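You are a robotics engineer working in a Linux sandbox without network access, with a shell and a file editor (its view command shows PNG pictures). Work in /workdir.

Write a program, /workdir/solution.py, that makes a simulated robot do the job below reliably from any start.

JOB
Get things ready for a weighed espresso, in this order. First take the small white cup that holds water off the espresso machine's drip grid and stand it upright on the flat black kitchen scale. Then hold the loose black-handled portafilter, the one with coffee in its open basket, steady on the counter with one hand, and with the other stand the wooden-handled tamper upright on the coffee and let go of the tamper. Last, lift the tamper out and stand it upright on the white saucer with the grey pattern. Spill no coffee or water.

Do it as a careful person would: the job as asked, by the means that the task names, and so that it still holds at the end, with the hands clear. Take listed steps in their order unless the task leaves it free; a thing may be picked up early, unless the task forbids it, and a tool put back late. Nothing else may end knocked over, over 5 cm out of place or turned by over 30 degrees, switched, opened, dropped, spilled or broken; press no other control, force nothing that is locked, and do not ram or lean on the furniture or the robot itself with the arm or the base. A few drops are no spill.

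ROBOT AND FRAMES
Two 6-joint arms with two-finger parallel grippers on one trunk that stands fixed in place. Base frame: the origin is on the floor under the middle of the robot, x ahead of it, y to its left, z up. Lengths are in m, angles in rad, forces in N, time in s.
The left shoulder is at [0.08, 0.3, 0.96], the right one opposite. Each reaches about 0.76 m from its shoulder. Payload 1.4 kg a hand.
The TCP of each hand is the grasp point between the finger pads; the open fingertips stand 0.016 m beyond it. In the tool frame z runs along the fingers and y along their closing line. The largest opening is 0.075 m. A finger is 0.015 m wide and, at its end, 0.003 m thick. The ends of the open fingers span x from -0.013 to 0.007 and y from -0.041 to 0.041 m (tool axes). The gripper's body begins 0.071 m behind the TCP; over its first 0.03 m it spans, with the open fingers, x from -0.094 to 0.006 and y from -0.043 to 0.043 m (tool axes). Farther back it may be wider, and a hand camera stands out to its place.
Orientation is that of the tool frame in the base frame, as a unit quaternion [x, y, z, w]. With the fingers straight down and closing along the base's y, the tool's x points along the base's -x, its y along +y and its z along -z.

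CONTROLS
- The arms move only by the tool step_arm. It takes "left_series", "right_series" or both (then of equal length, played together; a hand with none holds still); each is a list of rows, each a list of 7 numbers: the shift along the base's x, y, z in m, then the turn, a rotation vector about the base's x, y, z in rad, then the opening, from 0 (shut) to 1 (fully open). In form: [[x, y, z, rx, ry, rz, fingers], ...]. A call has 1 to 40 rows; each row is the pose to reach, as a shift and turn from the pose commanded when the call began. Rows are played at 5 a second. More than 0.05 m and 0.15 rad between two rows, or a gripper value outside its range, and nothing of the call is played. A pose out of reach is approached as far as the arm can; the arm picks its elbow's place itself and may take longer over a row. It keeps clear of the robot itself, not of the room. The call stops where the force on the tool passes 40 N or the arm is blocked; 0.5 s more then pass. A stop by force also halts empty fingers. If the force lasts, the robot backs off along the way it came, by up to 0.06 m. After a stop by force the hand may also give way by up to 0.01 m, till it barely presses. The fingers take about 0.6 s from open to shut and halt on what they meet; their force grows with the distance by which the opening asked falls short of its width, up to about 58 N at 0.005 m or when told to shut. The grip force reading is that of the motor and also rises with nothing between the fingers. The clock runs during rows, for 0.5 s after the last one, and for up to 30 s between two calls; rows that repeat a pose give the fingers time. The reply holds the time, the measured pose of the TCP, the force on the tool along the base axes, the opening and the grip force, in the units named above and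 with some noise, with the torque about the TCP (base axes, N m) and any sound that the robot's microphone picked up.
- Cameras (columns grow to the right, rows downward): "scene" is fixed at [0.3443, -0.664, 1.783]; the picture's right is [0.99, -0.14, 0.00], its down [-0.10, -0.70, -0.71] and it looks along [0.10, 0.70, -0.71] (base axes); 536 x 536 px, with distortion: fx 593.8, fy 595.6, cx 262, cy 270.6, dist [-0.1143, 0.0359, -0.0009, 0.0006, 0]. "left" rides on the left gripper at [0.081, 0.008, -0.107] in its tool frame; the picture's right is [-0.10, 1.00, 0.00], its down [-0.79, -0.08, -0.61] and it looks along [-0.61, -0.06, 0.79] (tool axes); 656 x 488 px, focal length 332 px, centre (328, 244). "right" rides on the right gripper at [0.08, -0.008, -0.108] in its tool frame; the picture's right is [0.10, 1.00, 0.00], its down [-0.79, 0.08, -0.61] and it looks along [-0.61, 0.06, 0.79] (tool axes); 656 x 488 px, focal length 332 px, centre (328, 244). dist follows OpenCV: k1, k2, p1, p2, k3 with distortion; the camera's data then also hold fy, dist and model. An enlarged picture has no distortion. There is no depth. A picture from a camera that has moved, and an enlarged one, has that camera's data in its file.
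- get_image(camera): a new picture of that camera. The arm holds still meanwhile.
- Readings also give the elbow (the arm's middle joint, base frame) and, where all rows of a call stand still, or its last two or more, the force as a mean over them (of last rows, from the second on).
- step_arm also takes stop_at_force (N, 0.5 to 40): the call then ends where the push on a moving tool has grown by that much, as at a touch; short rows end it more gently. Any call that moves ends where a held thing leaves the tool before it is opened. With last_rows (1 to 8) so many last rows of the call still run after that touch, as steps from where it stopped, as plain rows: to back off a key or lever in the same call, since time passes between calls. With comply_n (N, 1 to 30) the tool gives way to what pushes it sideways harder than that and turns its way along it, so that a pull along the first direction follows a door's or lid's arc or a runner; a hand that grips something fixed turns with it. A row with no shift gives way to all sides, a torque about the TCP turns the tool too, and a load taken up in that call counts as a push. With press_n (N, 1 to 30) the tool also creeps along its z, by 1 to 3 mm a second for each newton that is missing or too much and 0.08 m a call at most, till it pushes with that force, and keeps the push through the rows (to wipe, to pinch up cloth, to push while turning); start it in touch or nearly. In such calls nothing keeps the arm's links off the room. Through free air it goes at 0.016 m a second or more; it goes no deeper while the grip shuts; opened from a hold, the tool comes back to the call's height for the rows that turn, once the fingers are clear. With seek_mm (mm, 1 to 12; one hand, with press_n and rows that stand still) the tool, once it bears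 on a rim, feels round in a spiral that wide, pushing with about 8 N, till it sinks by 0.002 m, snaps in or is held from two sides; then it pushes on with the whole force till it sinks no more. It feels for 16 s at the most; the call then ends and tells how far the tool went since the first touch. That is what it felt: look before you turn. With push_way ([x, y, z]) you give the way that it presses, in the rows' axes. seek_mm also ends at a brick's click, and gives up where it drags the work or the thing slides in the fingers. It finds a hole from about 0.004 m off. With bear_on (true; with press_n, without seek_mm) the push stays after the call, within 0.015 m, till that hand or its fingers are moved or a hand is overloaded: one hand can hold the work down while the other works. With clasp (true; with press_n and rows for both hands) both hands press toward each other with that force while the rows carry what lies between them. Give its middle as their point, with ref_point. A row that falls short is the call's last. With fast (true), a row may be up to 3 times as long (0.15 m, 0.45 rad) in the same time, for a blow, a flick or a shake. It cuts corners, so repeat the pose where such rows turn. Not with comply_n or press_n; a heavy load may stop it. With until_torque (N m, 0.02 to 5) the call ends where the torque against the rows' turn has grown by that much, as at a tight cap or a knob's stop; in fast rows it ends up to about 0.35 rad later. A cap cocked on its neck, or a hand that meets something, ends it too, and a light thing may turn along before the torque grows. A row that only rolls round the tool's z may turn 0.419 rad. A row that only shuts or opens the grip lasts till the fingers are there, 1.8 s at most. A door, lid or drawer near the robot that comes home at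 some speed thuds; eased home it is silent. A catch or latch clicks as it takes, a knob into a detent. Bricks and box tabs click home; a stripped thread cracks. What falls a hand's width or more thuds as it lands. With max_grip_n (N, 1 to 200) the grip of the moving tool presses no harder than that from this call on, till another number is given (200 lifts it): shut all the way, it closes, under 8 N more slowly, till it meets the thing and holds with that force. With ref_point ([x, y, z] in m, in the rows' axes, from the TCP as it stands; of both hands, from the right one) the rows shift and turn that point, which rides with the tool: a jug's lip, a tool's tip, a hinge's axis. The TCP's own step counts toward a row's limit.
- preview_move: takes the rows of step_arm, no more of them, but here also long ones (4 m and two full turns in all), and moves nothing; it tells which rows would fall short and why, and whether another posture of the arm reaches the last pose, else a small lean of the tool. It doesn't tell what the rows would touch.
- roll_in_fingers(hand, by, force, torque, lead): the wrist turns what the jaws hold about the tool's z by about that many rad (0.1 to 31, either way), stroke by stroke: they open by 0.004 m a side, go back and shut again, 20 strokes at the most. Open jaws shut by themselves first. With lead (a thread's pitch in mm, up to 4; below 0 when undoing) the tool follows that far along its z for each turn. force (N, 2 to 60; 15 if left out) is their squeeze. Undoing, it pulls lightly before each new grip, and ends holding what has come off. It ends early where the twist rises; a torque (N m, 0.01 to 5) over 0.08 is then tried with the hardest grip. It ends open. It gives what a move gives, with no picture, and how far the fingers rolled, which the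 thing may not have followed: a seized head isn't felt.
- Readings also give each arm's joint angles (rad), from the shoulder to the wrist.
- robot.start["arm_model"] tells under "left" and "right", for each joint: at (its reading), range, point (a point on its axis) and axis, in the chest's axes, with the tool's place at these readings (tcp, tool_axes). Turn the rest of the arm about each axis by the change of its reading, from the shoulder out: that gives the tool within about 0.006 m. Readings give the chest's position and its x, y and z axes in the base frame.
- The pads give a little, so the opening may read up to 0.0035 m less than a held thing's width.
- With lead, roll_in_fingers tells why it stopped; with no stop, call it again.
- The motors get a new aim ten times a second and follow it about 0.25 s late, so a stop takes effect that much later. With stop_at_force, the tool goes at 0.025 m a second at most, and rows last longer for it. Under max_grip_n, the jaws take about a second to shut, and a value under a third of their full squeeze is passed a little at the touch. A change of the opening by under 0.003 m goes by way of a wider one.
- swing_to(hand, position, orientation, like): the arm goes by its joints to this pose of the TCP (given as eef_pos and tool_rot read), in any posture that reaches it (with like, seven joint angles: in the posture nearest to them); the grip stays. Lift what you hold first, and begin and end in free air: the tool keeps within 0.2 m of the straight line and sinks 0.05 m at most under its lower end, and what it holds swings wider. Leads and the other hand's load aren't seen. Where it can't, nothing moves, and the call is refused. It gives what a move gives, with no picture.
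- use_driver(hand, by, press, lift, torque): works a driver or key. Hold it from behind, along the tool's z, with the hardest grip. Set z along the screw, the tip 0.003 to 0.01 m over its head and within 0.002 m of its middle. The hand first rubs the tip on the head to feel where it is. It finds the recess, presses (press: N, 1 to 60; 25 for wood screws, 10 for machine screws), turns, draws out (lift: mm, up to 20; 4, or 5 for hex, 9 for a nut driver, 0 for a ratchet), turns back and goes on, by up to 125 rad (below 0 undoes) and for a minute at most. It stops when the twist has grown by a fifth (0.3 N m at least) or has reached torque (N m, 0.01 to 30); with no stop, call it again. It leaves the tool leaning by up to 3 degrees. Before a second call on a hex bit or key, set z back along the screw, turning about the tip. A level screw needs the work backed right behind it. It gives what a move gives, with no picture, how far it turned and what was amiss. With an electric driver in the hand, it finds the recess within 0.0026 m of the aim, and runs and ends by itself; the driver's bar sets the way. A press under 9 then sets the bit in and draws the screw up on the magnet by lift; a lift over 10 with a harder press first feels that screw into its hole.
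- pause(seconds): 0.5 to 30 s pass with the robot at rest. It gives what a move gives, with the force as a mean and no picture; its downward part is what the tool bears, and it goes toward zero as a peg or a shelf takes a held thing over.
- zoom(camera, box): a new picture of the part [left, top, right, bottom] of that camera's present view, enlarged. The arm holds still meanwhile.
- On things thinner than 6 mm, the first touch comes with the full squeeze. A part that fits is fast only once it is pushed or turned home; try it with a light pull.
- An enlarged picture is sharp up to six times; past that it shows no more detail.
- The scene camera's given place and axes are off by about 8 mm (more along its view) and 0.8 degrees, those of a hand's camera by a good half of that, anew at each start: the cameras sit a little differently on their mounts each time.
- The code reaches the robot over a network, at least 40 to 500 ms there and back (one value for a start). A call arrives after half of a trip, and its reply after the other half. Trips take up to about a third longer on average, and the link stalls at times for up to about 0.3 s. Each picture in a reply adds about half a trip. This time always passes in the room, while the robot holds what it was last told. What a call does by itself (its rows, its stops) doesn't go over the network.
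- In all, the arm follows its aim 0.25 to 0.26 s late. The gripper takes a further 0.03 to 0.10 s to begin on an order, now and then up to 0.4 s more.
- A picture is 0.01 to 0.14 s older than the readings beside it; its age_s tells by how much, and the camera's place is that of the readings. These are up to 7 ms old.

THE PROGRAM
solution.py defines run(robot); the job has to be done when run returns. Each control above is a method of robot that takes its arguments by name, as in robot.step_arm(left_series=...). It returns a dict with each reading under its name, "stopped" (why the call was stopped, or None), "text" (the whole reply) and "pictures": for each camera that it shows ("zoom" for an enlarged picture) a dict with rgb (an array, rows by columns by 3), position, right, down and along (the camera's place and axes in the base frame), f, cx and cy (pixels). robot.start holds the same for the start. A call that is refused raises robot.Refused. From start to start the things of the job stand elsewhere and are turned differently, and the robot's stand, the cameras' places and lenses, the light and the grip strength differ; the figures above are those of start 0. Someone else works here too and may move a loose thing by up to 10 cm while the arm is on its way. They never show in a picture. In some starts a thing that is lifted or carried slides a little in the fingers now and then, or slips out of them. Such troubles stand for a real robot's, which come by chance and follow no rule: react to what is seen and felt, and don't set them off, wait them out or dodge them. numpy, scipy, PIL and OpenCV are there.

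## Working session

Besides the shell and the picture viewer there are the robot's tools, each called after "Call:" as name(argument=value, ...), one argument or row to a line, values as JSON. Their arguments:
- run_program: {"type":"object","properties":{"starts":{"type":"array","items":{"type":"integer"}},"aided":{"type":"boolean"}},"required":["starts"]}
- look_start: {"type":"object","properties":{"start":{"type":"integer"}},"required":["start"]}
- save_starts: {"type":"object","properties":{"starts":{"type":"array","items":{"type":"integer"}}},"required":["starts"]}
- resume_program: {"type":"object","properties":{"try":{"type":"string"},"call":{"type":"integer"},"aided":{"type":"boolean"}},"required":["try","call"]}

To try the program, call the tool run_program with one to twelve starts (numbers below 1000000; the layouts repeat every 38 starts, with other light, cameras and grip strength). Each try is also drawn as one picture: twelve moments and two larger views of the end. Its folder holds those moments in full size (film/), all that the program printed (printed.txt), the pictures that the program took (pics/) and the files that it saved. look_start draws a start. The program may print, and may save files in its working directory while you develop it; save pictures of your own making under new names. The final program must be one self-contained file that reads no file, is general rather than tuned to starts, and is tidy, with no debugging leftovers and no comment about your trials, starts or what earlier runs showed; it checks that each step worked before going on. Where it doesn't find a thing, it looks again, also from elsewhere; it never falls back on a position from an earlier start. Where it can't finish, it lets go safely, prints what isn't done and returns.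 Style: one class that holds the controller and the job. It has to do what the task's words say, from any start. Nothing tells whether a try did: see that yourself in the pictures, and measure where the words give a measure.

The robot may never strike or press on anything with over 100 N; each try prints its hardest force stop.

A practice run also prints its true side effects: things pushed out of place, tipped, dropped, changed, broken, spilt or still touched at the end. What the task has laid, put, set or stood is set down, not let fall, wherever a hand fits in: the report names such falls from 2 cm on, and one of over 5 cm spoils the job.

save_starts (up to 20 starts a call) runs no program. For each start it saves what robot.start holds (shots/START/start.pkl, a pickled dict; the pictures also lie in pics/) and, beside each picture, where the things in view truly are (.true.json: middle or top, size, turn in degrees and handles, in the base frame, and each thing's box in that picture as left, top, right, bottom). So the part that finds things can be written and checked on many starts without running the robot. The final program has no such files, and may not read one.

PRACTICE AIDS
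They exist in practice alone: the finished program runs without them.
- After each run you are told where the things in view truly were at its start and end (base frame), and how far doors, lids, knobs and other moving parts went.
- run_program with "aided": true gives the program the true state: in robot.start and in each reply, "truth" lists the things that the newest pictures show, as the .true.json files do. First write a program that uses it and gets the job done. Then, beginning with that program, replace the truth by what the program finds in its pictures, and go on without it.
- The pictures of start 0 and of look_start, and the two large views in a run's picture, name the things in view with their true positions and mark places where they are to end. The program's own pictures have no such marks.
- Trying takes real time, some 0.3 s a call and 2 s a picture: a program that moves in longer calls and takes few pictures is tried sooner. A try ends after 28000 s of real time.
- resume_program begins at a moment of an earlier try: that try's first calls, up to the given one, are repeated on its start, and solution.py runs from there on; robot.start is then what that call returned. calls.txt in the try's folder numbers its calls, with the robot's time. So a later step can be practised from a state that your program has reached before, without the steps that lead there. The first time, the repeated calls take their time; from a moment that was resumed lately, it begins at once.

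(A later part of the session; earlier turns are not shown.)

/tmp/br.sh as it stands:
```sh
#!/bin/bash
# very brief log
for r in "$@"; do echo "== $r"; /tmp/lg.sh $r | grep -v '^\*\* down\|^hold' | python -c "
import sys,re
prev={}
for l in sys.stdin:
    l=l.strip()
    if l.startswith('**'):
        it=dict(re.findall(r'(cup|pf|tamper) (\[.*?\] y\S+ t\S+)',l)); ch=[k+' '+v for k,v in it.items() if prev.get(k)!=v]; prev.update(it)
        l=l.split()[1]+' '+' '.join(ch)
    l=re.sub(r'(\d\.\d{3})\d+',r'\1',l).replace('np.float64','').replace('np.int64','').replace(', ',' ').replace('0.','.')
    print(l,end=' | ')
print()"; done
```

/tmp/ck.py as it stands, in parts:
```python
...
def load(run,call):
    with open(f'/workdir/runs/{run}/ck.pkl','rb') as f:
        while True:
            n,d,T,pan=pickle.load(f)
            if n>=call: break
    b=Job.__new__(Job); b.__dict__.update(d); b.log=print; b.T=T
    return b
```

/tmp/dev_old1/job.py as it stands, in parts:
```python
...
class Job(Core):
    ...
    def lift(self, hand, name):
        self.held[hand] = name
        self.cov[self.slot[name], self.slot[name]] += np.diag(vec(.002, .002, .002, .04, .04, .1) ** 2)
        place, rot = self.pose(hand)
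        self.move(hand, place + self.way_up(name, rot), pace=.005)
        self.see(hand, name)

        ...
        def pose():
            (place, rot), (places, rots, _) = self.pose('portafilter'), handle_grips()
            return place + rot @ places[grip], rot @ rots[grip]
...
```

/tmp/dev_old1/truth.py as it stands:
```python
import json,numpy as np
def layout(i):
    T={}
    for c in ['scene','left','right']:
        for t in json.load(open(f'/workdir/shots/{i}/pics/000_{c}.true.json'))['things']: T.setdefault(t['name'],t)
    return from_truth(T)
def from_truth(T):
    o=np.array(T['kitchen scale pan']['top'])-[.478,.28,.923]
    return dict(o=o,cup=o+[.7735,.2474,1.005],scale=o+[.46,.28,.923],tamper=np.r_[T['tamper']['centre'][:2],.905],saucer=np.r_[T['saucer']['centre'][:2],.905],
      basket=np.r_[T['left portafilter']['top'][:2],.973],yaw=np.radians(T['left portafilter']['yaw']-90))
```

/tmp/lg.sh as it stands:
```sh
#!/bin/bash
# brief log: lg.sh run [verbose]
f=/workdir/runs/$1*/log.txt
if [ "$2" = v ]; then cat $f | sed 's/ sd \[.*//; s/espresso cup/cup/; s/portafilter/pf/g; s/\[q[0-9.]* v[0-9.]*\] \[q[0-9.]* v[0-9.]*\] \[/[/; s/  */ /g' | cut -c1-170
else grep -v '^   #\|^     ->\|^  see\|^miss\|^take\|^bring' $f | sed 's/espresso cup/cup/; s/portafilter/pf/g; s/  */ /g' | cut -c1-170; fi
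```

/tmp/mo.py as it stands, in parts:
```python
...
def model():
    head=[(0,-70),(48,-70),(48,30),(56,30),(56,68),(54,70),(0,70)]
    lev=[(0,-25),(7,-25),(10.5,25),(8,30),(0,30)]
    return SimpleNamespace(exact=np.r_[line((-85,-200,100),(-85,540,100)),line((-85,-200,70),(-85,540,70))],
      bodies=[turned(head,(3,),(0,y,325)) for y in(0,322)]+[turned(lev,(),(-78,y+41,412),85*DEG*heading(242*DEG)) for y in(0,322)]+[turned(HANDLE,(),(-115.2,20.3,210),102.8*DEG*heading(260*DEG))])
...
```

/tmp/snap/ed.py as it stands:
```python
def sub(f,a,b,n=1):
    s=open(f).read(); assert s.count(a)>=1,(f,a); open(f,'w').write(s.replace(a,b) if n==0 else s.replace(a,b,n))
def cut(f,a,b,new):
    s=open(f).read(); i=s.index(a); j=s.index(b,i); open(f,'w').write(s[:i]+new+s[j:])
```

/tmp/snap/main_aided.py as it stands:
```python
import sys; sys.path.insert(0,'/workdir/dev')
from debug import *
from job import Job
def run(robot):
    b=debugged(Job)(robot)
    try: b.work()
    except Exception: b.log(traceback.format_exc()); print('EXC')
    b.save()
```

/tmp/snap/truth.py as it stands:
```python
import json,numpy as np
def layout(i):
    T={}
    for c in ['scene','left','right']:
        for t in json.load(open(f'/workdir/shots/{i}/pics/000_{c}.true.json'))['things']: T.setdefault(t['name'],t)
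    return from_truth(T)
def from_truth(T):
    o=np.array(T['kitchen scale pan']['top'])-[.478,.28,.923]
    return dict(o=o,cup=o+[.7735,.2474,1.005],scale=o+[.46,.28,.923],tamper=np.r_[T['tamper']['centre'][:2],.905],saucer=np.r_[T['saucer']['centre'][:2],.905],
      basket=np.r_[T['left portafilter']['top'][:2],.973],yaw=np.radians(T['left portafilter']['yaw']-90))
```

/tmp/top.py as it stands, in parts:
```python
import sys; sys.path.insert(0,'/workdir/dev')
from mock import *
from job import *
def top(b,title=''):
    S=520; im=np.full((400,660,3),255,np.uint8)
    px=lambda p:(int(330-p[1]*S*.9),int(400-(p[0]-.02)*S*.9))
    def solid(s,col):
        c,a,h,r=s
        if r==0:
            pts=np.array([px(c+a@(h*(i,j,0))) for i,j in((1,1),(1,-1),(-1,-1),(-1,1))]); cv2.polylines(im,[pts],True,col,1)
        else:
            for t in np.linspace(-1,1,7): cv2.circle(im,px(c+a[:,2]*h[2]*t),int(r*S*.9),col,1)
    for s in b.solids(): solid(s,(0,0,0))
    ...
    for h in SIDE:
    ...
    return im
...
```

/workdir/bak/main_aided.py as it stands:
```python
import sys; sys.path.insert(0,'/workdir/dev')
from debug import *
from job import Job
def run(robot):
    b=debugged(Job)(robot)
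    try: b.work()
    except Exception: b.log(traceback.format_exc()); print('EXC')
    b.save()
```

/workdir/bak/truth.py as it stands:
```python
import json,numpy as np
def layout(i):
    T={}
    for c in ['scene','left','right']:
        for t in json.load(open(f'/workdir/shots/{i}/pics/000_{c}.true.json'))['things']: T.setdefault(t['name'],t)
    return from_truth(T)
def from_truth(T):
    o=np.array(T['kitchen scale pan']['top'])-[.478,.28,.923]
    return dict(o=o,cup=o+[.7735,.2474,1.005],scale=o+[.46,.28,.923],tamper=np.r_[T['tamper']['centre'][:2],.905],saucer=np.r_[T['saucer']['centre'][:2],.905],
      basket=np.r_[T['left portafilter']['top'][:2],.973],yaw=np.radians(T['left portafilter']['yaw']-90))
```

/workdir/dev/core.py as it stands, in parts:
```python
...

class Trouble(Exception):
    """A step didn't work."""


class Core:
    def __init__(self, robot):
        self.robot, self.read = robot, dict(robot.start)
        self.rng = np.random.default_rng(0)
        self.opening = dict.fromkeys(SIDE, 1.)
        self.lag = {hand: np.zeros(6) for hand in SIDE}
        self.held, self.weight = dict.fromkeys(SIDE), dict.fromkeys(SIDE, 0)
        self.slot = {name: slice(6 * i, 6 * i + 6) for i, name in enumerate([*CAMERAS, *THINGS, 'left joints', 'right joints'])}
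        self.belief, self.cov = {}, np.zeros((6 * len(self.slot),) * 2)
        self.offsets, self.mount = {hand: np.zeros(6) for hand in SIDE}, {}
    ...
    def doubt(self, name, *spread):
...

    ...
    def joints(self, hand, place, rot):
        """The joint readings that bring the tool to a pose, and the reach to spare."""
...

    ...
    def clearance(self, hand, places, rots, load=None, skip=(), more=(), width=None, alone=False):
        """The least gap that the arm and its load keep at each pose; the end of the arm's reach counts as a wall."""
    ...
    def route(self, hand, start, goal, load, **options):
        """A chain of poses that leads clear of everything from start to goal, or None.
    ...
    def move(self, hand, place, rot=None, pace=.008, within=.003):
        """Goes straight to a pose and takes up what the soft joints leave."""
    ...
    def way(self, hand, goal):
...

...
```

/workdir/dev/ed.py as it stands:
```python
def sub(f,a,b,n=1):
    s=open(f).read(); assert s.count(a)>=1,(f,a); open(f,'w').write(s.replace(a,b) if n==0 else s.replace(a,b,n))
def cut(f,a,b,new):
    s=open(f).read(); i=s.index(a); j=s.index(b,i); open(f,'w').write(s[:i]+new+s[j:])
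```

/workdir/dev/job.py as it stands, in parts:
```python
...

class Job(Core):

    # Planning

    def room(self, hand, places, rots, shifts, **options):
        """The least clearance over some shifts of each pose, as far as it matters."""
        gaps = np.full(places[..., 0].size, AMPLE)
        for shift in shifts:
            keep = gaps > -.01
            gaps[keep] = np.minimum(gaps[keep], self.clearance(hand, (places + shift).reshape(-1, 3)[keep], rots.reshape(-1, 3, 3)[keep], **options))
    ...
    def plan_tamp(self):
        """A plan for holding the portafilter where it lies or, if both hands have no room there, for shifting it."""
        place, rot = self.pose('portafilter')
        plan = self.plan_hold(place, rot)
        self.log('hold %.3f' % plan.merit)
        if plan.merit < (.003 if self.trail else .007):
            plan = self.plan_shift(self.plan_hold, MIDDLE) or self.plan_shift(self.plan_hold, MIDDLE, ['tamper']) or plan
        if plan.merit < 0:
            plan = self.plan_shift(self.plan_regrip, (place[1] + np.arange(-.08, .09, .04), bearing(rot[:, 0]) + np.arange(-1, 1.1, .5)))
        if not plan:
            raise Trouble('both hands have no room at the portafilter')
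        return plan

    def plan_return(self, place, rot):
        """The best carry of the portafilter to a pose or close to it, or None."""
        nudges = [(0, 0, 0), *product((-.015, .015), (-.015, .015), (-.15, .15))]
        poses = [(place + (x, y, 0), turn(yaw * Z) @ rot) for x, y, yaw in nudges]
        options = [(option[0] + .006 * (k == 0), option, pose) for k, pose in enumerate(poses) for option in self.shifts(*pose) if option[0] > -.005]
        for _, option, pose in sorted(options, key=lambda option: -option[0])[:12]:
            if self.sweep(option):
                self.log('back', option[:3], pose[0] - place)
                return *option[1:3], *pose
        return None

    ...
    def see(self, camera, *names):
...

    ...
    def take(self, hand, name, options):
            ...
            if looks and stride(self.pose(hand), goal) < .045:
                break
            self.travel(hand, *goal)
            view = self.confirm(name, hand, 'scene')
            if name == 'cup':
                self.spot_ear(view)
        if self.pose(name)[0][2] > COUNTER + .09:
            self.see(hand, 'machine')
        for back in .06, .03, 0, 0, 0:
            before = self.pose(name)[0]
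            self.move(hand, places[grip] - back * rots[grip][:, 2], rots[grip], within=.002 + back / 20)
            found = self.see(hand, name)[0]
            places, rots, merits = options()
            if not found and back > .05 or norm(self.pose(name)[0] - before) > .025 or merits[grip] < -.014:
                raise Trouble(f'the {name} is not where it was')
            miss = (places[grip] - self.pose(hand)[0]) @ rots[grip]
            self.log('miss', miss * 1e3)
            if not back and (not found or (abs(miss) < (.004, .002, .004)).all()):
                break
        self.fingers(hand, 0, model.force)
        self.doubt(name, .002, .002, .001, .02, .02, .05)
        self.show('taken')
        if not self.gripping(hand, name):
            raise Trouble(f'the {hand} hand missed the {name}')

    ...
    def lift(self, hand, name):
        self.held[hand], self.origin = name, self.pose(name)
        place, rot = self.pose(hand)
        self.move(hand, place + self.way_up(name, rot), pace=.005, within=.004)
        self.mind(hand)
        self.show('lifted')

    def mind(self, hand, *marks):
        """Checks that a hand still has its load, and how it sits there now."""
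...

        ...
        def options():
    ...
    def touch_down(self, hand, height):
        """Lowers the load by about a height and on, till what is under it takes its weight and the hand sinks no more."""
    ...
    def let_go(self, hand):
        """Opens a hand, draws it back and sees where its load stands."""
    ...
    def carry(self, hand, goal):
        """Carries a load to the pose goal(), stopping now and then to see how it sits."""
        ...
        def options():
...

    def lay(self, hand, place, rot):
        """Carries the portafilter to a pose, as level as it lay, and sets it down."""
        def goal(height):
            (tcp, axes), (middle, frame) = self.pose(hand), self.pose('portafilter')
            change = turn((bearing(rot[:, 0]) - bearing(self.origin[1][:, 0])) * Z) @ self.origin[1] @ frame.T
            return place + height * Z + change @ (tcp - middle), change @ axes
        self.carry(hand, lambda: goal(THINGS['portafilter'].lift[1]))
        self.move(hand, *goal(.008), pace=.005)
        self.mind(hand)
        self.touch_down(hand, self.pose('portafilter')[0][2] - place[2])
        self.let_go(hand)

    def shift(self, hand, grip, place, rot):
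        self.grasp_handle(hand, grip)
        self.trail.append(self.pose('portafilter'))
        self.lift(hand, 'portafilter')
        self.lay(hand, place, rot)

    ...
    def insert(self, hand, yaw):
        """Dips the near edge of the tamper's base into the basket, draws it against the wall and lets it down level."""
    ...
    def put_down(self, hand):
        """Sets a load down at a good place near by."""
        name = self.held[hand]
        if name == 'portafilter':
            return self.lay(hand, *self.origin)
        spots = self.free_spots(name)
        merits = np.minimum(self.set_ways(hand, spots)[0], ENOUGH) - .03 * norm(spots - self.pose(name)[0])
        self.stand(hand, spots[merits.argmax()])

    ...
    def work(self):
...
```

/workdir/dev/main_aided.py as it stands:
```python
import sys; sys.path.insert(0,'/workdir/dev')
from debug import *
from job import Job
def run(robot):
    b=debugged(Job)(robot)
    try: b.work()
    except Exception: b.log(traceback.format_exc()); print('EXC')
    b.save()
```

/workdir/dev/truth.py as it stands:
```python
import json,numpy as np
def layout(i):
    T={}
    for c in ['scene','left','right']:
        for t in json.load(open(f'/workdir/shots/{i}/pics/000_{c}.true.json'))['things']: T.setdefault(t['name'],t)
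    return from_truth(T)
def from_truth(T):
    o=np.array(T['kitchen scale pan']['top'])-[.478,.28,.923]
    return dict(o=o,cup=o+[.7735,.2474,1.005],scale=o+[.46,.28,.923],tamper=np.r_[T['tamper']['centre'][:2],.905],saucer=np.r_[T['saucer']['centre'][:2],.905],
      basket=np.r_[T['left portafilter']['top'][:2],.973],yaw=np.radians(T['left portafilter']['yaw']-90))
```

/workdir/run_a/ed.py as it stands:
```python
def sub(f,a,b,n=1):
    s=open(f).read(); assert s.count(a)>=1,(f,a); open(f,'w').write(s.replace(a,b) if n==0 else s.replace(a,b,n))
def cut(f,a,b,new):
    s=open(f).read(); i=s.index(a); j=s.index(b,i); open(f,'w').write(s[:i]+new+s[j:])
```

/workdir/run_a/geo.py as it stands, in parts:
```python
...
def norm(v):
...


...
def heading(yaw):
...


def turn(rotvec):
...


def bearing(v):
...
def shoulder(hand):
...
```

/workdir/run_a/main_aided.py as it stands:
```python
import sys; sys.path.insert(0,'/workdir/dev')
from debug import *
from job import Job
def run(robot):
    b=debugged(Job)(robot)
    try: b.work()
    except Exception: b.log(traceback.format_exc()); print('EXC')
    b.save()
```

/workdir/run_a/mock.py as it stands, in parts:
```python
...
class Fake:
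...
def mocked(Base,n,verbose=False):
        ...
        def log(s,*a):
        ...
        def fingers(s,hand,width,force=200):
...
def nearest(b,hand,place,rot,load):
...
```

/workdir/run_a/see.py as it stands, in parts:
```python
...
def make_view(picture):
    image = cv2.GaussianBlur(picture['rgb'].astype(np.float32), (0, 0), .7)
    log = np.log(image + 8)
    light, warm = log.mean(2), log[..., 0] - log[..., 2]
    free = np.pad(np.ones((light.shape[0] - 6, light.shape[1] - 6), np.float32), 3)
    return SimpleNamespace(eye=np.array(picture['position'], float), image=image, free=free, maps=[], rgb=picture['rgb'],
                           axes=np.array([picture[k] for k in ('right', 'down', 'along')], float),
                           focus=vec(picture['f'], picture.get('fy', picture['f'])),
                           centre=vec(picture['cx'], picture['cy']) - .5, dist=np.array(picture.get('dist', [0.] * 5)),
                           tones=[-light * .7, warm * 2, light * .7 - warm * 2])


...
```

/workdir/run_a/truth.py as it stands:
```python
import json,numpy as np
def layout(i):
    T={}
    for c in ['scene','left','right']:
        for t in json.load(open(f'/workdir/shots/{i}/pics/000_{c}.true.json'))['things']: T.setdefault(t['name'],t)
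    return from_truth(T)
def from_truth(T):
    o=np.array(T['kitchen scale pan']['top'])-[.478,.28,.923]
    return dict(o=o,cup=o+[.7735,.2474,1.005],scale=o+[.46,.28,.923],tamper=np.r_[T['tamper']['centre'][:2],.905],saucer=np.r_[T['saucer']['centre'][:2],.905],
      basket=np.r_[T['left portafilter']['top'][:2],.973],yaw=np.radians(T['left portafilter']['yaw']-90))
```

```bash
cd /workdir/dev; python - <<'EOF'
from ed import *
s=open('job.py').read()
a=s.index("    def lay(self"); b=s.index("    def shift(self")
s=s[:a]+'''    def lay(self, hand, place, rot):
        """Carries the portafilter to a pose and sets it down. The hand keeps its slant: the counter sets a drooping basket right."""
        def goal(height):
            (tcp, axes), (middle, frame) = self.pose(hand), self.pose('portafilter')
            change = turn((bearing(rot[:, 0]) - bearing(frame[:, 0])) * Z)
            return np.r_[(place + change @ (tcp - middle))[:2], self.level + height], change @ axes
        self.carry(hand, lambda: goal(THINGS['portafilter'].lift[1]))
        self.move(hand, *goal(.008), pace=.005)
        self.mind(hand)
        self.touch_down(hand, self.pose(hand)[0][2] - self.level)
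        self.let_go(hand)

'''+s[b:]
s=s.replace('''        self.held[hand], self.origin = name, self.pose(name)
        place, rot = self.pose(hand)
''','''        place, rot = self.pose(hand)
        self.held[hand], self.level = name, place[2]
''')
s=s.replace("return self.lay(hand, *self.origin)","return self.lay(hand, *self.lay_at)")
s=s.replace("self.lay_at","self.trail[-1]")
s=s.replace('''            place, rot = self.pose('portafilter')
            if not self.trail or norm(place - self.trail[0][0]) < .03 and rot[:, 0] @ self.trail[0][1][:, 0] > .96:
                return
''','''            ends = [place + np.outer((0, .09), rot[:, 0]) for place, rot in (self.pose('portafilter'), *self.trail[:1])]
            if norm(ends[0] - ends[-1]).max() < .032 and norm(np.diff(ends[0] - ends[-1], axis=0)) < .028:
                return
''')
open('job.py','w').write(s)
EOF
cd ../runs; /tmp/br.sh 029_start147 029_start150 029_start143
```

```text
== 029_start147
plan cup left [ .406 -.15 .905 ] .009 pitch -5 | taken cup [.827 .185 1.032] y-81 t0 pf [.61 -.08 .938] y103 t2 tamper [.444 .081 .948] y-132 t0 | lifted cup [.811 .187 1.046] y-81 t1 | stood cup [.412 -.162 .932] y-90 t0 | plan cup left None .019 pitch 37 | taken cup [.411 -.163 .932] y-90 t0 | lifted cup [.401 -.152 .933] y-91 t3 | TROUBLE the left arm was stopped in row 5 (left hand): the held thing left the tool; the commanded pose is now the measured one | stood cup [.539 .238 .95] y-26 t0 | MOVED cup [ .007 -.000 .004 -.071 -.006 .404] | turn () right 151 [ .45 -.08 .972] 65 shift .007 hold .013 1 | taken pf [.61 -.079 .938] y104 t2 | lifted pf [.609 -.079 .941] y102 t4 | stood pf [.474 -.011 .938] y154 t2 | plan tamper right [ .546 -.1 .905 ] .022 pitch 50 | taken  | lifted tamper [.442 .078 .981] y-132 t1 |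 stood tamper [.545 -.1 .948] y-125 t0 | plan tamper right None .022 pitch 52 | taken pf [.472 -.011 .938] y154 t2 | taken  | lifted tamper [.54 -.102 .977] y-125 t1 | in tamper [.44 -.075 1.008] y-71 t2 | REL [-.003 1.982 -7.796] [-1.890 1.519 -7.958] | stood tamper [.44 -.077 1.008] y-75 t2 | REL [ .175 -1.11 -7.365] [-1.491 -.537 -7.926] | plan tamper right None .024 pitch 52 | taken tamper [.44 -.076 1.008] y-75 t2 | lifted tamper [.437 -.078 1.043] y-75 t2 | stood tamper [.437 -.078 1.044] y-75 t2 | stood tamper [.529 -.241 .953] y-122 t0 | back ((.006) 'right' (151)) [. . .] | taken pf [.472 -.011 .938] y155 t2 | lifted pf [.47 -.012 .943] y154 t2 | stood pf [.606 -.083 .938] y104 t2 | real 1396 s calls 195 | 
== 029_start150
plan cup right [.390 .05 .905 ] .019 pitch 7 | MOVED cup [ .050 -.078 .001 .031 -.007 -.005] | taken cup [.779 -.163 1.032] y-72 t0 pf [.55 -.398 .938] y80 t2 tamper [.37 -.283 .948] y-19 t0 | lifted cup [.764 -.163 1.05] y-72 t0 | stood cup [.401 .039 .932] y-65 t0 | plan cup left None .019 pitch 32 | taken  | lifted cup [.389 .047 .95] y-65 t0 | stood cup [.487 -.14 .95] y-88 t0 | turn () right 58 [ .45 -.429 .973] -9 shift .020 hold .014 1 | turn () right 58 [ .38 -.389 .973] -9 shift .020 hold .018 2 | taken  | lifted pf [.548 -.398 .943] y80 t2 | stood pf [.447 -.401 .938] y80 t2 | turn () right 49 [.38 .04 .973] 65 shift .018 hold .023 2 | taken pf [.447 -.4 .938] y80 t2 | lifted pf [.446 -.398 .95] y80 t1 | TROUBLE the right arm was stopped in row 10 (right hand): the held thing left the tool; the commanded pose is now the measured one | stood pf [.441 -.401 .938] y83 t2 | turn () right 49 [.38 .04 .974] 65 shift .016 hold .023 2 | turn () right 49 [.38 .04 .974] 90 shift .018 hold .025 4 | taken  | lifted pf [.437 -.399 .946] y83 t1 |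 stood pf [.379 .112 .938] y180 t2 | plan tamper right None .025 pitch 52 | taken pf [.379 .112 .938] y179 t2 | TROUBLE the tamper is not where it was | stood tamper [.445 -.35 .948] y-18 t0 | MOVED tamper [ .073 -.066 -.000 -.026 -.002 -.055] | plan tamper right None .025 pitch 52 | taken pf [.38 .112 .938] y180 t2 | taken  | lifted tamper [.444 -.35 .983] y-18 t0 | in tamper [.379 .04 1.011] y36 t1 | REL [ 1.737 2.365 -8.956] [ .874 .708 -7.985] | stood tamper [.379 .038 1.008] y35 t2 | REL [ 2.038 1.956 -8.466] [ 1.15 -.89 -7.932] | plan tamper right None .025 pitch 52 | taken tamper [.38 .038 1.008] y35 t2 | lifted tamper [.378 .037 1.044] y35 t2 | stood tamper [.379 .037 1.044] y35 t2 | stood tamper [.522 -.556 .953] y-40 t0 | back ((.017) 'right' (49)) [-.015 -.015 . ] | taken  | lifted pf [.377 .109 .945] y180 t2 | stood pf [.539 -.425 .938] y71 t2 | real 1905 s calls 238 | 
== 029_start143
plan cup right [.392 .15 .905 ] .010 pitch 0 | taken cup [.784 -.061 1.032] y-60 t0 pf [.454 -.323 .938] y74 t2 tamper [.413 -.198 .948] y-129 t0 | lifted cup [.77 -.064 1.048] y-60 t1 | MOVED cup [-.014 .005 .019 .147 -.158 -.115] | stood cup [.373 .129 .932] y-108 t12 | plan cup right None .018 pitch 40 | taken cup [.36 .125 .932] y-106 t1 | lifted cup [.35 .112 .946] y-106 t1 | stood cup [.471 -.028 .95] y-127 t0 | turn ['tamper'] right 133 [ .38 -.2 .973] -65 shift .025 hold .014 1 | turn ['tamper'] right 59 [ .38 -.2 .973] -90 shift .024 hold .015 2 | plan tamper left [.429 .15 .905 ] .023 pitch 42 | taken  | lifted tamper [.414 -.198 .985] y-129 t0 | stood tamper [.431 .149 .948] y-97 t0 | turn () right 133 [ .38 -.2 .973] -65 shift .025 hold .023 1 | taken  | MOVED pf [-.002 .000 -.015 -.050 -.095 -.000] | lifted pf [.452 -.324 .948] y73 t12 | MOVED pf [-.000 .003 -.014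 -.198 -.100 . ] | MOVED pf [-.000 .006 -.008 -.059 .104 .034] | stood pf [.413 -.274 .938] y23 t2 | plan tamper left None .017 pitch 37 | taken pf [.414 -.273 .938] y24 t2 | taken pf [.413 -.273 .938] y24 t2 tamper [.431 .148 .948] y-97 t0 | lifted tamper [.429 .148 .98] y-97 t1 | in pf [.413 -.273 .938] y23 t2 tamper [.384 -.209 1.008] y-132 t1 | REL [ .788 -2.435 -8.000] [-.615 -.660 -7.993] | stood pf [.413 -.274 .938] y23 t2 tamper [.383 -.207 1.008] y-131 t2 | REL [ 1.341 .353 -7.682] [-1.609 .843 -7.982] | plan tamper left [ .359 -.35 .905 ] .020 pitch 14 | taken pf [.413 -.274 .939] y23 t2 tamper [.384 -.207 1.008] y-131 t2 | lifted tamper [.384 -.208 1.033] y-131 t2 | stood pf [.413 -.273 .938] y23 t2 tamper [.384 -.208 1.034] y-131 t2 | stood tamper [.358 -.352 .948] y-109 t0 | plan tamper right None .025 pitch 52 | TROUBLE the tamper is not where it was | MOVED tamper [-.009 -.068 .018 .043 .006 -.006] | plan tamper right None .025 pitch 52 | taken tamper [.352 -.448 .948] y-109 t0 | lifted tamper [.352 -.449 .983] y-109 t0 | stood tamper [.453 -.474 .953] y-105 t0 | back ((.024) 'right' (133)) [. . .] | taken  | MOVED pf [-.000 .004 -.015 -.162 -.066 -.002] | lifted pf [.411 -.274 .948] y23 t12 | MOVED pf [-.001 .000 -.012 .003 -.020 .015] | MOVED pf [-.004 .003 -.002 -.104 -.037 .016] | MOVED pf [ .008 -.003 .012 .087 .058 -.030] | stood pf [.461 -.328 .938] y72 t2 | real 1493 s calls 230 | 
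```

```bash
cd /workdir/runs; /tmp/lg.sh 029_start143 v | awk '/^\*\* lifted/{c++} c==1' | awk '/^plan/{exit} 1' | cut -c1-140 | sed 's/ cam b.*//; s/ pf \[.*//; s/0\././g'; echo; /tmp/lg.sh 029_start147 v | awk '/^\*\* stood/{c++} c==1' | grep -v 'see\|->\|^miss' | cut -c1-140 | sed 's/ pf \[.*//; s/0\././g' | head -30
```

```text
** lifted cup [.77, -.064, 1.048] y-60 t1
bring [98.5574 2.5 ] .0147
 #29 t89.4 r n22 d [-185.3 78.1 -11.2] p [.5706, .0201, 1.07] F [5.2, 4.4, -1.4] w .0604 26.3 
 see 47 (#30) right cup [q.83 v.60] d [2. .3 2.9] r [-.1 -.1 .2]
 -> [.5735 .018 1.0311] err [-7.4 -1.7 4.1] tilt [-1.1 -.2]
 #31 t95.1 r n20 d [-175.5 106.5 -55.4] p [.3919, .1229, 1.0297] F [-2.1, -4.7, -1.5] w .0604 26.6 
 see 48 (#32) right cup [q.74 v.61] d [1.9 .8 .8] r [ .7 -1.6 -.8]
 see 49 (#32) right cup [q.72 v.60] d [2.5 .9 1. ] r [ .9 -2.4 -6.5]
 -> [.3955 .1221 .9921] err [-8.9 -.8 4.1] tilt [-1.5 .4]
 #33 t98.6 r n8 d [ .9 28.4 -67.4] p [.3907, .15, .965] F [-3.8, -8.3, .5] w .0604 26.3 
 see 50 (#34) right cup [q.15 v.33] d [-3.8 2.7 1.8] r [-.4 -4.8 .7]
 #35 t10.9 r n5 d [ -6. -.2 -19. ] p [.3881, .1528, .9517] F [1.5, .5, .6] w .0604 26.3 
 see 51 (#36) right cup [q.00 v.17] d [-2.9 4.2 -2.3] r [-1.4 -2.5 -4.7]
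 #37 t104.0 r n8 d [ -.9 -2.2 -24. ] p [.3879, .1541, .9456] F [-.5, -2.2, 2.3] w .06 25.9 
** down .0059 of .0137 cup [.406, .142, .932] y-71 t1
 #38 t105.5 r n2 d [. . .] p [.3881, .1539, .9463] F [-.2, -.9, .6] w .0749 .1 {'max_grip_n': 200} 
 #39 t108.1 r n10 d [-54.1 -8.4 9.5] p [.336, .1466, .9422] F [2.2, 4.6, -.8] w .0749 .1 
 see 52 (#40) right cup [q.66 v.45] d [-16.9 -9.5 7.3] r [ 5.8 -8. 2.8]
 see 53 (#40) right cup [q.62 v.48] d [-2. -9.6 4.6] r [ 7.3 -6.5 -7.4]
 see 54 (#41) scene cup [q.73 v.97] d [-14.9 5.8 19.7] r [ 8.5 -9.1 -6.6]
 MOVED cup [-.0149 .0058 .0197 .1475 -.1582 -.1156]
 -> [.3759 .1514 .9152] err [-.3 12.4 2.2] tilt [2.6 8.3]
** stood cup [.373, .129, .932] y-108 t12

** stood cup [.412, -.162, .932] y-90 t0
plan cup left None .0190 pitch 37
take cup left (np.int64(5), np.int64(19)) .0233
 #35 t107.3 l n12 d [ 8.2 38.7 102.2] p [.3532, -.0874, 1.036] F [-2.0, 1.1, -1.5] w .0749 .0 
take cup left (np.int64(5), np.int64(19)) .0234
 #38 t113.1 l n12 d [ 17.8 -26.6 -6.7] p [.3728, -.114, .9791] F [-.9, 1.3, 1.4] w .0749 .1 
 #40 t116.2 l n6 d [ 22.4 -2.7 -9.5] p [.3924, -.133, .9644] F [-3.6, 4.3, -1.9] w .0749 .1 
 #42 t119.3 l n6 d [ 15.3 -18.8 -2.1] p [.4078, -.1539, .946] F [-3.5, 3.3, -.1] w .0749 .1 
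 #44 t122.7 l n6 d [. . .] p [.4083, -.1539, .9464] F [-3.2, 3.9, .1] w .0601 3.7 {'max_grip_n': 30} 
** taken cup [.411, -.163, .932] y-90 t0
 #45 t125.5 l n8 d [-9.9 12.4 3.8] p [.3985, -.1411, .9618] F [1.9, -4.1, -1.2] w .0611 29.1 
** lifted cup [.401, -.152, .933] y-91 t3
bring [81.6073 . ] .0190
 #47 t131.9 l n19 d [-47.5 193.2 22.2] p [.3489, .0517, .986] F [1.5, -1.8, -1.7] w .0611 29.5 
 #49 t138.1 l n21 d [129.5 119.5 24. ] p [.4747, .1737, 1.0087] F [-2.9, .9, -2.9] w .0608 27.3 
 #53 t143.1 l n8 d [54.9 57.8 -1.1] p [.53, .2288, 1.0102] F [-3.6, .1, -2.2] w .0606 26.6 
 #55 t145.5 l n4 d [ 1.1 -4.3 -15.3] p [.5336, .2261, 1.0005] F [.6, .4, -.5] w .0606 26.9 
 #57 t148.2 l n8 d [ -6. .9 -25.5] p [.5353, .2268, .9907] F [1.1, -.5, .1] w .0372 .0 stopped in row 5 (left hand): the held thing 
TROUBLE the left arm was stopped in row 5 (left hand): the held thing left the tool; the commanded pose is now the measured one
 #58 t149.4 l n2 d [. . .] p [.5342, .2262, .9896] F [-.7, -.1, .1] w .0749 .0 {'max_grip_n': 200} 
 #59 t152.3 l n10 d [-47.1 2.9 32.5] p [.4916, .2307, 1.0228] F [2.4, -.3, .0] w .0749 .0 
```

```bash
cd /workdir/dev; python - <<'EOF'
from ed import *
s=open('job.py').read()
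old=s[s.index("        for back in .06, .03, 0, 0, 0:"):s.index("        self.fingers(hand, 0, model.force)")]
new='''        ahead = rots[grip][:, 2]
        # An ear that is in a finger's way is met at its top and pushed round, so that the finger can't get caught in it.
        over = .014 * Z * (name == 'cup' and -.9 < heading(bearing(ahead)) @ self.pose(name)[1][:, 0] < .55)
        for step, offset in enumerate([over - .06 * ahead, over - .03 * ahead, over, *np.zeros((3, 3))]):
            before = self.pose(name)[0]
            self.move(hand, places[grip] + offset, rots[grip], within=.002 - offset @ ahead / 20)
            if step == 2 and over.any():
                self.doubt(name, .003, .003, 0, 0, 0, .5)
            found = self.see(hand, name)[0]
            places, rots, merits = options()
            if not found and not step or norm(self.pose(name)[0] - before) > .025 or merits[grip] < -.014:
                raise Trouble(f'the {name} is not where it was')
            miss = (places[grip] - self.pose(hand)[0]) @ rots[grip]
            self.log('miss', miss * 1e3)
            if not offset.any() and (not found or (abs(miss) < (.004, .002, .004)).all()):
                break
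'''
s=s.replace(old,new)
open('job.py','w').write(s)
EOF
cat mock.py | head -50; cat /tmp/m1.py
```

```text
"A kinematic stand-in for the robot, to check planning only."
from debug import *
from truth import layout
class Fake:
    Refused=ValueError
    def __init__(s,n):
        s.start=pickle.load(open(f'/workdir/shots/{n}/start.pkl','rb')); s.r={k:v for k,v in s.start.items() if k!='pictures'}; s.n=0; s.rows=0
    def step_arm(s,**a):
        h='left' if 'left_series' in a else 'right'; rows=np.array(a[h+'_series']); row=rows[-1]; s.n+=1; s.rows+=len(rows)
        d=np.diff(np.r_[np.zeros((1,7)),rows],axis=0); assert len(rows)<=40 and norm(d[:,:3]).max()<=.05 and norm(d[:,3:6]).max()<=.15,(norm(d[:,:3]).max(),norm(d[:,3:6]).max())
        if not hasattr(s,'cmd'): s.cmd={k:(np.array(s.r[k+'_eef_pos']),Rotation.from_quat(s.r[k+'_tool_rot']).as_matrix()) for k in SIDE}
        p,R=s.cmd[h]; p,R=s.cmd[h]=p+row[:3],turn(row[3:6])@R
        q=inverse(h,p,R)[0]; q0=inverse(h,np.array(s.r[h+'_eef_pos']),Rotation.from_quat(s.r[h+'_tool_rot']).as_matrix())[0]
        q=q-s.job.lag[h]; p,R,_=forward(h,q)
        s.r.update({h+'_eef_pos':p,h+'_tool_rot':Rotation.from_matrix(R).as_quat(),h+'_joint angles':np.insert(q,2,0),h+'_gripper_width':row[6]*OPENING,'stopped':None})
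        return dict(s.r)
    def pause(s,seconds): return dict(s.r)
def mocked(Base,n,verbose=False):
    class M(Base):
        def log(s,*a):
            s.lines.append(' '.join(map(str,a)))
            if verbose: print(*a)
        def show(s,*a): pass
        def seated(s): return True
        def view(s,camera,picture=None): return SimpleNamespace(camera=camera)
        def look(s,*a,**k): return True
        def survey(s,first):
            for h in SIDE: s.park(h)
        def fingers(s,hand,width,force=200):
            s.opening[hand]=width/OPENING
            if width==0:
                name=min(('cup','tamper','portafilter'),key=lambda n:min(distance(x,s.pose(hand)[0]) for x in posed(THINGS[n].solids,*s.pose(n))))
                s.opening[hand]=np.mean(THINGS[name].width)/OPENING
            s.send(hand,[[0]*6+[s.opening[hand]]])
        def touch_down(s,hand,height): s.move(hand,s.pose(hand)[0]-height*Z,within=.0005); return True
    f=Fake(n); M.lines=[]; b=M(f); f.job=b; W=layout(n)
    for name,p,y in (('cup',W['cup'],-98*DEG),('tamper',W['tamper'],0),('saucer',W['saucer'],0),('scale',W['scale']-.018*Z,0),('portafilter',W['basket'],W['yaw']),('machine',W['o']+(.783,.07,.905),0)):
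        b.put(name,p,turn(y*Z),.003)
    return b
def nearest(b,hand,place,rot,load):
    c,r=balls(hand,inverse(hand,place,rot)[0],b.width(hand)); kind=['finger']*FINGERS+['hand']*len(HAND_BALLS)+['arm']*(len(r)-FINGERS-len(HAND_BALLS))
    low=np.where(np.arange(len(r))<FINGERS,.012,0)
    if load: c=np.r_[c,place+load[1]@rot.T]; r=np.r_[r,np.zeros(len(load[1]))]; kind+=['load']*len(load[1]); low=np.r_[low,np.full(len(load[1]),.014)]
    S=[(n+str(i),s) for n in THINGS if not(load and n==load[0]) and n!='machine' for i,s in enumerate(posed(THINGS[n].solids,*b.pose(n)))]+[('room%d'%i,s) for i,s in enumerate(posed(ROOM,*b.pose('machine')))]+[('other',s) for s in b.spheres(OTHER[hand])]+[('trunk',s) for s in b.solids(list(THINGS))[:2]]
    o=[((distance(s,c)-r).min(),n,kind[(distance(s,c)-r).argmin()]) for n,s in S]; g=distance(b.counter(),c)-r+low; o.append((g.min(),'counter',kind[g.argmin()]))
    return '%s-%s'%min(o)[1:]
import sys,io,contextlib; sys.path.insert(0,'/tmp/snap')
from mock import *
from job import *
for n in map(int,sys.argv[1:]):
    b=mocked(Job,n); t=time.time(); o=io.StringIO(); way=b.way
    def w(hand,goal):
        c=way(hand,goal); l=b.load(hand)
        P=[between(a,e,np.linspace(0,1,int(stride(a,e)/.006)+2)) for a,e in zip(c,c[1:])]; P=tuple(map(np.concatenate,zip(*P)))
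        g=b.clearance(hand,*P,l); r=b.joints(hand,*P)[1]; phys=g[g<r-1e-6]
        if len(phys) and phys.min()<.012: b.log('tight',hand[0],l and l[0],'%d/%d/%d'%(g[0]*1e3,phys.min()*1e3,g[-1]*1e3),nearest(b,hand,*among(P,np.where(g<r-1e-6,g,1).argmin()),l))
        return c
    b.way=w
    with contextlib.redirect_stdout(o): b.work()
    print(n,'FAIL' if 'Not done' in o.getvalue() else 'OK','%.0fs'%(time.time()-t),b.robot.n,'calls',b.robot.rows,'rows'); print('    '+' | '.join(l for l in b.lines if not l.startswith(('miss','bring','take'))).replace('portafilter','pf').replace('pitch ','p').replace('plan ','').replace(' None','')[:700],flush=True)
```

```bash
cd /workdir; cat > build.py <<'EOF'
"Assembles the single-file program from the development modules."
import re, sys
src = {n: open(f'/workdir/dev/{n}.py').read() for n in ('geo', 'see', 'things', 'core', 'job')}
def body(s): return re.sub(r'^(from \S+ import .*|import .*)\n', '', s, flags=re.M).strip('\n') + '\n'
src = {n: body(s) for n, s in src.items()}
core_top, core_class = src['core'].split('class Core:\n')
job_top, job_class = src['job'].split('class Job(Core):\n')
HEAD = '''"""Gets things ready for a weighed espresso.

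The cup goes from the drip grid onto the scale. One hand then holds the portafilter while the other stands the tamper on
the coffee and lets go, and last the tamper goes onto the saucer. Things are found by laying edge models on the pictures.
"""
from contextlib import suppress
from functools import partial
from itertools import combinations, product
from types import SimpleNamespace

import cv2
import numpy as np
from scipy.sparse.csgraph import dijkstra
from scipy.spatial.transform import Rotation

'''
text = (HEAD + src['geo'] + '\n\n' + src['see'] + '\n\n' + src['things'] + '\n' + core_top.split('class Trouble')[0].rstrip('\n') + '\n\n\n' + job_top.rstrip('\n')
        + '\n\n\nclass Trouble' + core_top.split('class Trouble')[1] + 'class Barista:\n    """The controller and the job."""\n\n' + core_class + job_class
        + '\n\ndef run(robot):\n    Barista(robot).work()\n')
text = re.sub(r'    def note\(self, \*a\):\n        pass\n\n', '', text)
text = re.sub(r'^ *self\.(log|show|note)\(.*\n', '', text, flags=re.M)
text = re.sub(r',\n *dbg=.*\n', ')\n', text).replace(" rgb=picture['rgb'],", '')
compile(text, 'solution.py', 'exec')
open(sys.argv[1], 'w').write(text)
print(len(text.splitlines()), 'lines,', sum(len(l) > 130 for l in text.splitlines()), 'long')
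EOF
python build.py /tmp/built.py; python -m pyflakes /tmp/built.py; python -m black --version; python -m pycodestyle --version; cp dev/*.py /tmp/snap/; export OMP_NUM_THREADS=1; python /tmp/m1.py 29 18 & python /tmp/m1.py 19 6; wait; cp dev/*.py run_a/; sed 's#/workdir/dev#/workdir/run_a#' dev/main_aided.py > solution.py; cat solution.py
```

```text
1488 lines, 45 long
import sys; sys.path.insert(0,'/workdir/run_a')
from debug import *
from job import Job
def run(robot):
    b=debugged(Job)(robot)
    try: b.work()
    except Exception: b.log(traceback.format_exc()); print('EXC')
    b.save()
python3.13: No module named pyflakes
python3.13: No module named black
python3.13: No module named pycodestyle
Traceback (most recent call last):
  File "/tmp/m1.py", line 13, in <module>
    with contextlib.redirect_stdout(o): b.work()
                                        ~~~~~~^^
  File "/tmp/snap/job.py", line 588, in work
    steps[0][1]()
    ~~~~~~~~~~~^^
  File "/tmp/snap/job.py", line 578, in <lambda>
    steps = [('standing the cup on the scale', lambda: self.relocate('cup', 'scale')),
                                                       ~~~~~~~~~~~~~^^^^^^^^^^^^^^^^
  File "/tmp/snap/job.py", line 446, in relocate
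    self.pick(hand, name, end)
    ~~~~~~~~~^^^^^^^^^^^^^^^^^
  File "/tmp/snap/job.py", line 337, in pick
    self.take(hand, name, options)
    ~~~~~~~~~^^^^^^^^^^^^^^^^^^^^^
  File "/tmp/snap/job.py", line 292, in take
    self.spot_ear(view)
    ~~~~~~~~~~~~~^^^^^^
  File "/tmp/snap/job.py", line 229, in spot_ear
    scores = contrast(view, EAR, vec(*place, yaws), THINGS['cup'].gap)
  File "/tmp/snap/see.py", line 117, in contrast
    out = unit(np.cross(probes[:, 3:6] @ rot, view.eye - points))
                                              ^^^^^^^^
AttributeError: 'types.SimpleNamespace' object has no attribute 'eye'
Traceback (most recent call last):
  File "/tmp/m1.py", line 13, in <module>
    with contextlib.redirect_stdout(o): b.work()
                                        ~~~~~~^^
  File "/tmp/snap/job.py", line 588, in work
    steps[0][1]()
    ~~~~~~~~~~~^^
  File "/tmp/snap/job.py", line 578, in <lambda>
    steps = [('standing the cup on the scale', lambda: self.relocate('cup', 'scale')),
                                                       ~~~~~~~~~~~~~^^^^^^^^^^^^^^^^
  File "/tmp/snap/job.py", line 446, in relocate
    self.pick(hand, name, end)
    ~~~~~~~~~^^^^^^^^^^^^^^^^^
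  File "/tmp/snap/job.py", line 337, in pick
    self.take(hand, name, options)
    ~~~~~~~~~^^^^^^^^^^^^^^^^^^^^^
  File "/tmp/snap/job.py", line 292, in take
    self.spot_ear(view)
    ~~~~~~~~~~~~~^^^^^^
  File "/tmp/snap/job.py", line 229, in spot_ear
    scores = contrast(view, EAR, vec(*place, yaws), THINGS['cup'].gap)
  File "/tmp/snap/see.py", line 117, in contrast
    out = unit(np.cross(probes[:, 3:6] @ rot, view.eye - points))
                                              ^^^^^^^^
AttributeError: 'types.SimpleNamespace' object has no attribute 'eye'
```

```bash
cd /workdir; sed -i 's/        def seated(s): return True/        def seated(s): return True\n        def spot_ear(s,v): pass/' dev/mock.py; cp dev/*.py /tmp/snap/; export OMP_NUM_THREADS=1; python /tmp/m1.py 29 18 | cut -c1-300 & python /tmp/m1.py 19 6 | cut -c1-300; wait; cp dev/*.py run_a/
```

```text
29 OK 51s 132 calls 1238 rows
    cup right [0.393 0.15  0.905] 0.0092 p-2 | cup left 0.0191 p35 | tight r 23/8/25 scale0-finger | hold -0.117 | turn ['tamper'] right 133 [ 0.38  -0.2    0.973] -65 shift 0.025 hold 0.013 1 | turn ['tamper'] right 135 [ 0.38  -0.2    0.973] -90 shift 0.025 hold 0.015 2 | tamper left [0.428 0.15  
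18 OK 29s 115 calls 1077 rows
    cup left [0.393 0.45  0.905] 0.0170 p7 | cup left 0.0191 p37 | hold -1.000 | turn () right 76 [ 0.52  -0.04   0.973] -65 shift 0.011 hold 0.018 1 | tight r pf 0/0/22 room0-load | hold 0.018 | tamper left 0.0181 p35 | tamper left 0.0171 p27 | back (np.float64(0.015159010172422454), 'right', np.in
19 FAIL 39s 137 calls 1249 rows
    cup left [0.393 0.55  0.905] 0.0176 p5 | cup left 0.0191 p37 | hold -1.000 | turn () left 129 [0.52  0.12  0.973] -65 shift 0.009 hold 0.008 1 | turn () left 129 [0.485 0.12  0.973] -65 shift 0.009 hold 0.019 2 | tight l pf 5/5/21 room0-load | hold 0.019 | tamper left 0.0188 p40 | tamper left 0.
6 OK 51s 114 calls 1063 rows
    cup left [0.393 0.    0.905] 0.0178 p5 | cup left 0.0191 p37 | hold 0.006 | turn () right 133 [ 0.415 -0.12   0.973] 65 shift 0.020 hold 0.010 1 | turn () right 133 [ 0.38  -0.12   0.973] 65 shift 0.025 hold 0.012 2 | turn () right 133 [ 0.415 -0.12   0.973] 90 shift 0.025 hold 0.015 3 | turn ()
```

```bash
cd /workdir; export OMP_NUM_THREADS=1; sed -i 's/\[:700\]/[:1800]/' /tmp/m1.py; python /tmp/m1.py 19 | cut -c300-1800
```

```text
.0177 p40 | back (np.float64(0.01860723605737608), 'left', np.int64(131)) [-0.015 -0.015  0.   ] | TROUBLE the left arm finds no clear way | tight l 19/10/25 pf0-finger | back (np.float64(0.01860723605737639), 'left', np.int64(131)) [-0.015 -0.015  0.   ] | TROUBLE the left arm finds no clear way | tight l 19/10/25 pf0-finger | back (np.float64(0.01860723605737646), 'left', np.int64(131)) [-0.015 -0.015  0.   ] | TROUBLE the left arm finds no clear way | tight l 19/9/25 pf0-finger | back (np.float64(0.018607236057376023), 'left', np.int64(131)) [-0.015 -0.015  0.   ] | TROUBLE the left arm finds no clear way | tight l 15/9/25 pf0-finger
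```

```bash
cd /tmp; cat > /tmp/t2.py <<'EOF'
import sys; sys.path.insert(0,'/tmp/snap')
from mock import *
from job import *
b=mocked(Job,19); way=b.way
def w(hand,goal):
    try: return way(hand,goal)
    except Trouble:
        l=b.load(hand); print('pf',b.pose('portafilter')[0],b.pose('portafilter')[1][:,2],'level',b.level)
        for p in b.pose(hand),goal: print(p[0],p[1][:,2],b.clearance(hand,p[0][None],p[1][None],l),b.joints(hand,*p),nearest(b,hand,*p,l))
        print([bool(b.route(hand,b.pose(hand),goal,l)) for _ in range(5)]); pickle.dump((b.__dict__.get('belief'),),open('/tmp/x.pkl','wb')); sys.exit()
b.way=w; b.work()
EOF
OMP_NUM_THREADS=1 python /tmp/t2.py
```

```text
pf [0.4854 0.1201 0.9845] [-0.0442 -0.0632  0.997 ] level 0.9428685206058611
[0.5171 0.057  0.9513] [ 0.2326 -0.3578 -0.9044] [0.0172] (array([ 0.4695,  0.8073,  0.8196,  1.127 ,  1.3553, -0.6395]), np.float64(0.04945768676424468)) counter-load
[0.5569 0.0862 0.9539] [ 0.4239 -0.049  -0.9044] [-0.0163] (array([0.437 , 1.1088, 0.2404, 1.3715, 1.7062, 0.1359]), np.float64(-0.0163345483739865)) counter-load
[False, False, False, False, False]
```

```bash
cd /workdir/dev; python - <<'EOF'
s=open('job.py').read()
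a=s.index("        def goal(height):\n            (tcp, axes), (middle, frame)"); b=s.index("        self.carry(hand, lambda: goal(THINGS['portafilter']")
s=s[:a]+'''        def goal(height):
            (tcp, axes), (middle, frame), (origin, slant) = self.pose(hand), self.pose('portafilter'), self.origin
            slant = turn((bearing(rot[:, 0]) - bearing(frame[:, 0]) + bearing(axes[:, 1]) - bearing(slant[:, 1])) * Z) @ slant
            tcp = np.r_[(place + slant @ axes.T @ (tcp - middle))[:2], origin[2] + height]
            short = np.clip((.004 - self.joints(hand, tcp, slant)[1]) / 3, 0, .012)
            return tcp - short * heading(bearing(tcp - shoulder(hand))), slant
'''+s[b:]
s=s.replace("self.pose(hand)[0][2] - self.level)","self.pose(hand)[0][2] - self.origin[0][2])")
s=s.replace('''        place, rot = self.pose(hand)
        self.held[hand], self.level = name, place[2]
''','''        self.held[hand] = name
        self.origin = place, rot = self.pose(hand)
''')
open('job.py','w').write(s)
EOF
cp *.py /tmp/snap/; export OMP_NUM_THREADS=1; python /tmp/m1.py 19 0 8 12 14 15 17 18 6 > /tmp/a.txt & python /tmp/m1.py 21 22 23 27 29 30 33 36 > /tmp/b.txt; wait; cat /tmp/a.txt /tmp/b.txt | grep -o '^[0-9]* [OF].*\|TROUBLE[^|]*' | tr '\n' ';'; cp *.py ../run_a/
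```

```text
19 FAIL 55s 291 calls 2169 rows;TROUBLE no hand can put the pf back ;TROUBLE no hand can put the pf back ;TROUBLE no hand can put the pf back ;0 OK 31s 102 calls 1020 rows;8 OK 76s 116 calls 1090 rows;12 OK 39s 116 calls 1137 rows;14 OK 63s 100 calls 961 rows;15 OK 37s 97 calls 959 rows;17 OK 29s 107 calls 1048 rows;18 OK 30s 103 calls 999 rows;6 OK 73s 116 calls 1034 rows;21 OK 51s 112 calls 993 rows;22 OK 42s 110 calls 997 rows;23 OK 43s 99 calls 908 rows;27 OK 66s 115 calls 1056 rows;29 OK 63s 134 calls 1257 rows;30 OK 38s 100 calls 971 rows;33 OK 44s 116 calls 1190 rows;36 OK 206s 133 calls 1320 rows;
```

```bash
grep -A1 '^19 ' /tmp/a.txt | sed 's/np.float64//g; s/np.int64//g' | cut -c1-1500; cd /workdir/dev; python -c "
from truth import *; print(layout(19))"; python /tmp/top.py 19; ls -t /tmp/*.png | head -1
```

```text
19 FAIL 55s 291 calls 2169 rows
    cup left [0.393 0.55  0.905] 0.0176 p5 | cup left 0.0191 p37 | hold -1.000 | turn () left 129 [0.52  0.12  0.973] -65 shift 0.009 hold 0.008 1 | turn () left 129 [0.485 0.12  0.973] -65 shift 0.009 hold 0.019 2 | tight l pf 5/5/22 room0-load | hold 0.020 | tamper left 0.0198 p52 | tamper left 0.0242 p52 | back ((0.018607236057376454), 'left', (131)) [-0.015 -0.015  0.   ] | back ((0.01860723605737657), 'left', (131)) [-0.015 -0.015  0.   ] | back ((0.018607236057376447), 'left', (131)) [-0.015 -0.015  0.   ] | back ((0.018607236057376107), 'left', (131)) [-0.015 -0.015  0.   ] | TROUBLE no hand can put the pf back | tight l 19/10/25 pf0-finger | back ((0.01860723605737608), 'left', (131)) [-0.015 -0.015  0.   ] | back ((0.018607236057376086), 'left', (131)) [-0.015 -0.015  0.   ] | back ((0.01860723605737619), 'left', (131)) [-0.015 -0.015  0.   ] | back ((0.01860723605737612), 'left', (131)) [-0.015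 -0.015  0.   ] | TROUBLE no hand can put the pf back | tight l 19/10/25 pf0-finger | back ((0.018607236057375878), 'left', (131)) [-0.015 -0.015  0.   ] | back ((0.018607236057376218), 'left', (131)) [-0.015 -0.015  0.   ] | back ((0.01860723605737605), 'left', (131)) [-0.015 -0.015  0.   ] | back ((0.01860723605737619), 'left', (131)) [-0.015 -0.015  0.   ] | TROUBLE no hand can put the pf back | tight l 19/10/25 pf0-finger | back ((0.01860723605737619), 'left', (131)) [-0.015 -0.015  0.   ] | back ((0.018607236057376148), 'left', (131)) [-0.015 -0.015  0.   ] | back ((0.018
{'o': array([0. , 0.1, 0. ]), 'cup': array([0.7735, 0.3474, 1.005 ]), 'scale': array([0.46 , 0.38 , 0.923]), 'tamper': array([0.354, 0.12 , 0.905]), 'saucer': array([ 0.409, -0.05 ,  0.905]), 'basket': array([0.503, 0.117, 0.973]), 'yaw': np.float64(-0.10471975511965978)}
/tmp/top.png
```

```bash
cd /workdir/dev; python - <<'EOF'
from ed import *
sub('job.py',"""            if norm(ends[0] - ends[-1]).max() < .032 and norm(np.diff(ends[0] - ends[-1], axis=0)) < .028:
""","""            self.log('off', ends[0] - ends[-1])
            if norm(ends[0] - ends[-1]).max() < .038 and norm(np.diff(ends[0] - ends[-1], axis=0)) < .033:
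""")
EOF
cp *.py /tmp/snap/; export OMP_NUM_THREADS=1; python /tmp/m1.py 19 | tr '\n' ' ' | sed 's/np.float64//g; s/np.int64//g' | cut -c250-900
```

```text
ht l pf 5/5/22 room0-load | hold 0.020 | tamper left 0.0198 p52 | tamper left 0.0242 p52 | off [[-0.0179  0.0032  0.0002]  [-0.0701 -0.0693  0.0002]] | back ((0.018607236057376454), 'left', (131)) [-0.015 -0.015  0.   ] | off [[-0.0152 -0.0151  0.0007]  [-0.0175 -0.028   0.0004]] | tight l 19/10/25 pf0-finger 
```

```bash
cd /workdir/dev; python - <<'EOF'
from ed import *
sub('job.py',"""        nudges = [(0, 0, 0), *product((-.015, .015), (-.015, .015), (-.15, .15))]
        poses = [(place + (x, y, 0), turn(yaw * Z) @ rot) for x, y, yaw in nudges]
""","""        nudges = [(0, 0, 0), *product((-.014, .014), (-.014, .014), (-.15, .15))]
        poses = [(place + (x, y, 0) - .045 * yaw * rot[:, 1], turn(yaw * Z) @ rot) for x, y, yaw in nudges]
""")
EOF
cp *.py /tmp/snap/; export OMP_NUM_THREADS=1; python /tmp/m1.py 19 33 > /tmp/a.txt & python /tmp/m1.py 18 21 > /tmp/b.txt; wait; cat /tmp/a.txt /tmp/b.txt | grep -o '^[0-9]* [OF].*\|TROUBLE[^|]*' | tr '\n' ';'; cp *.py ../run_a/
```

```text
19 OK 47s 99 calls 884 rows;33 OK 54s 116 calls 1190 rows;18 OK 37s 103 calls 999 rows;21 OK 52s 112 calls 993 rows;
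```

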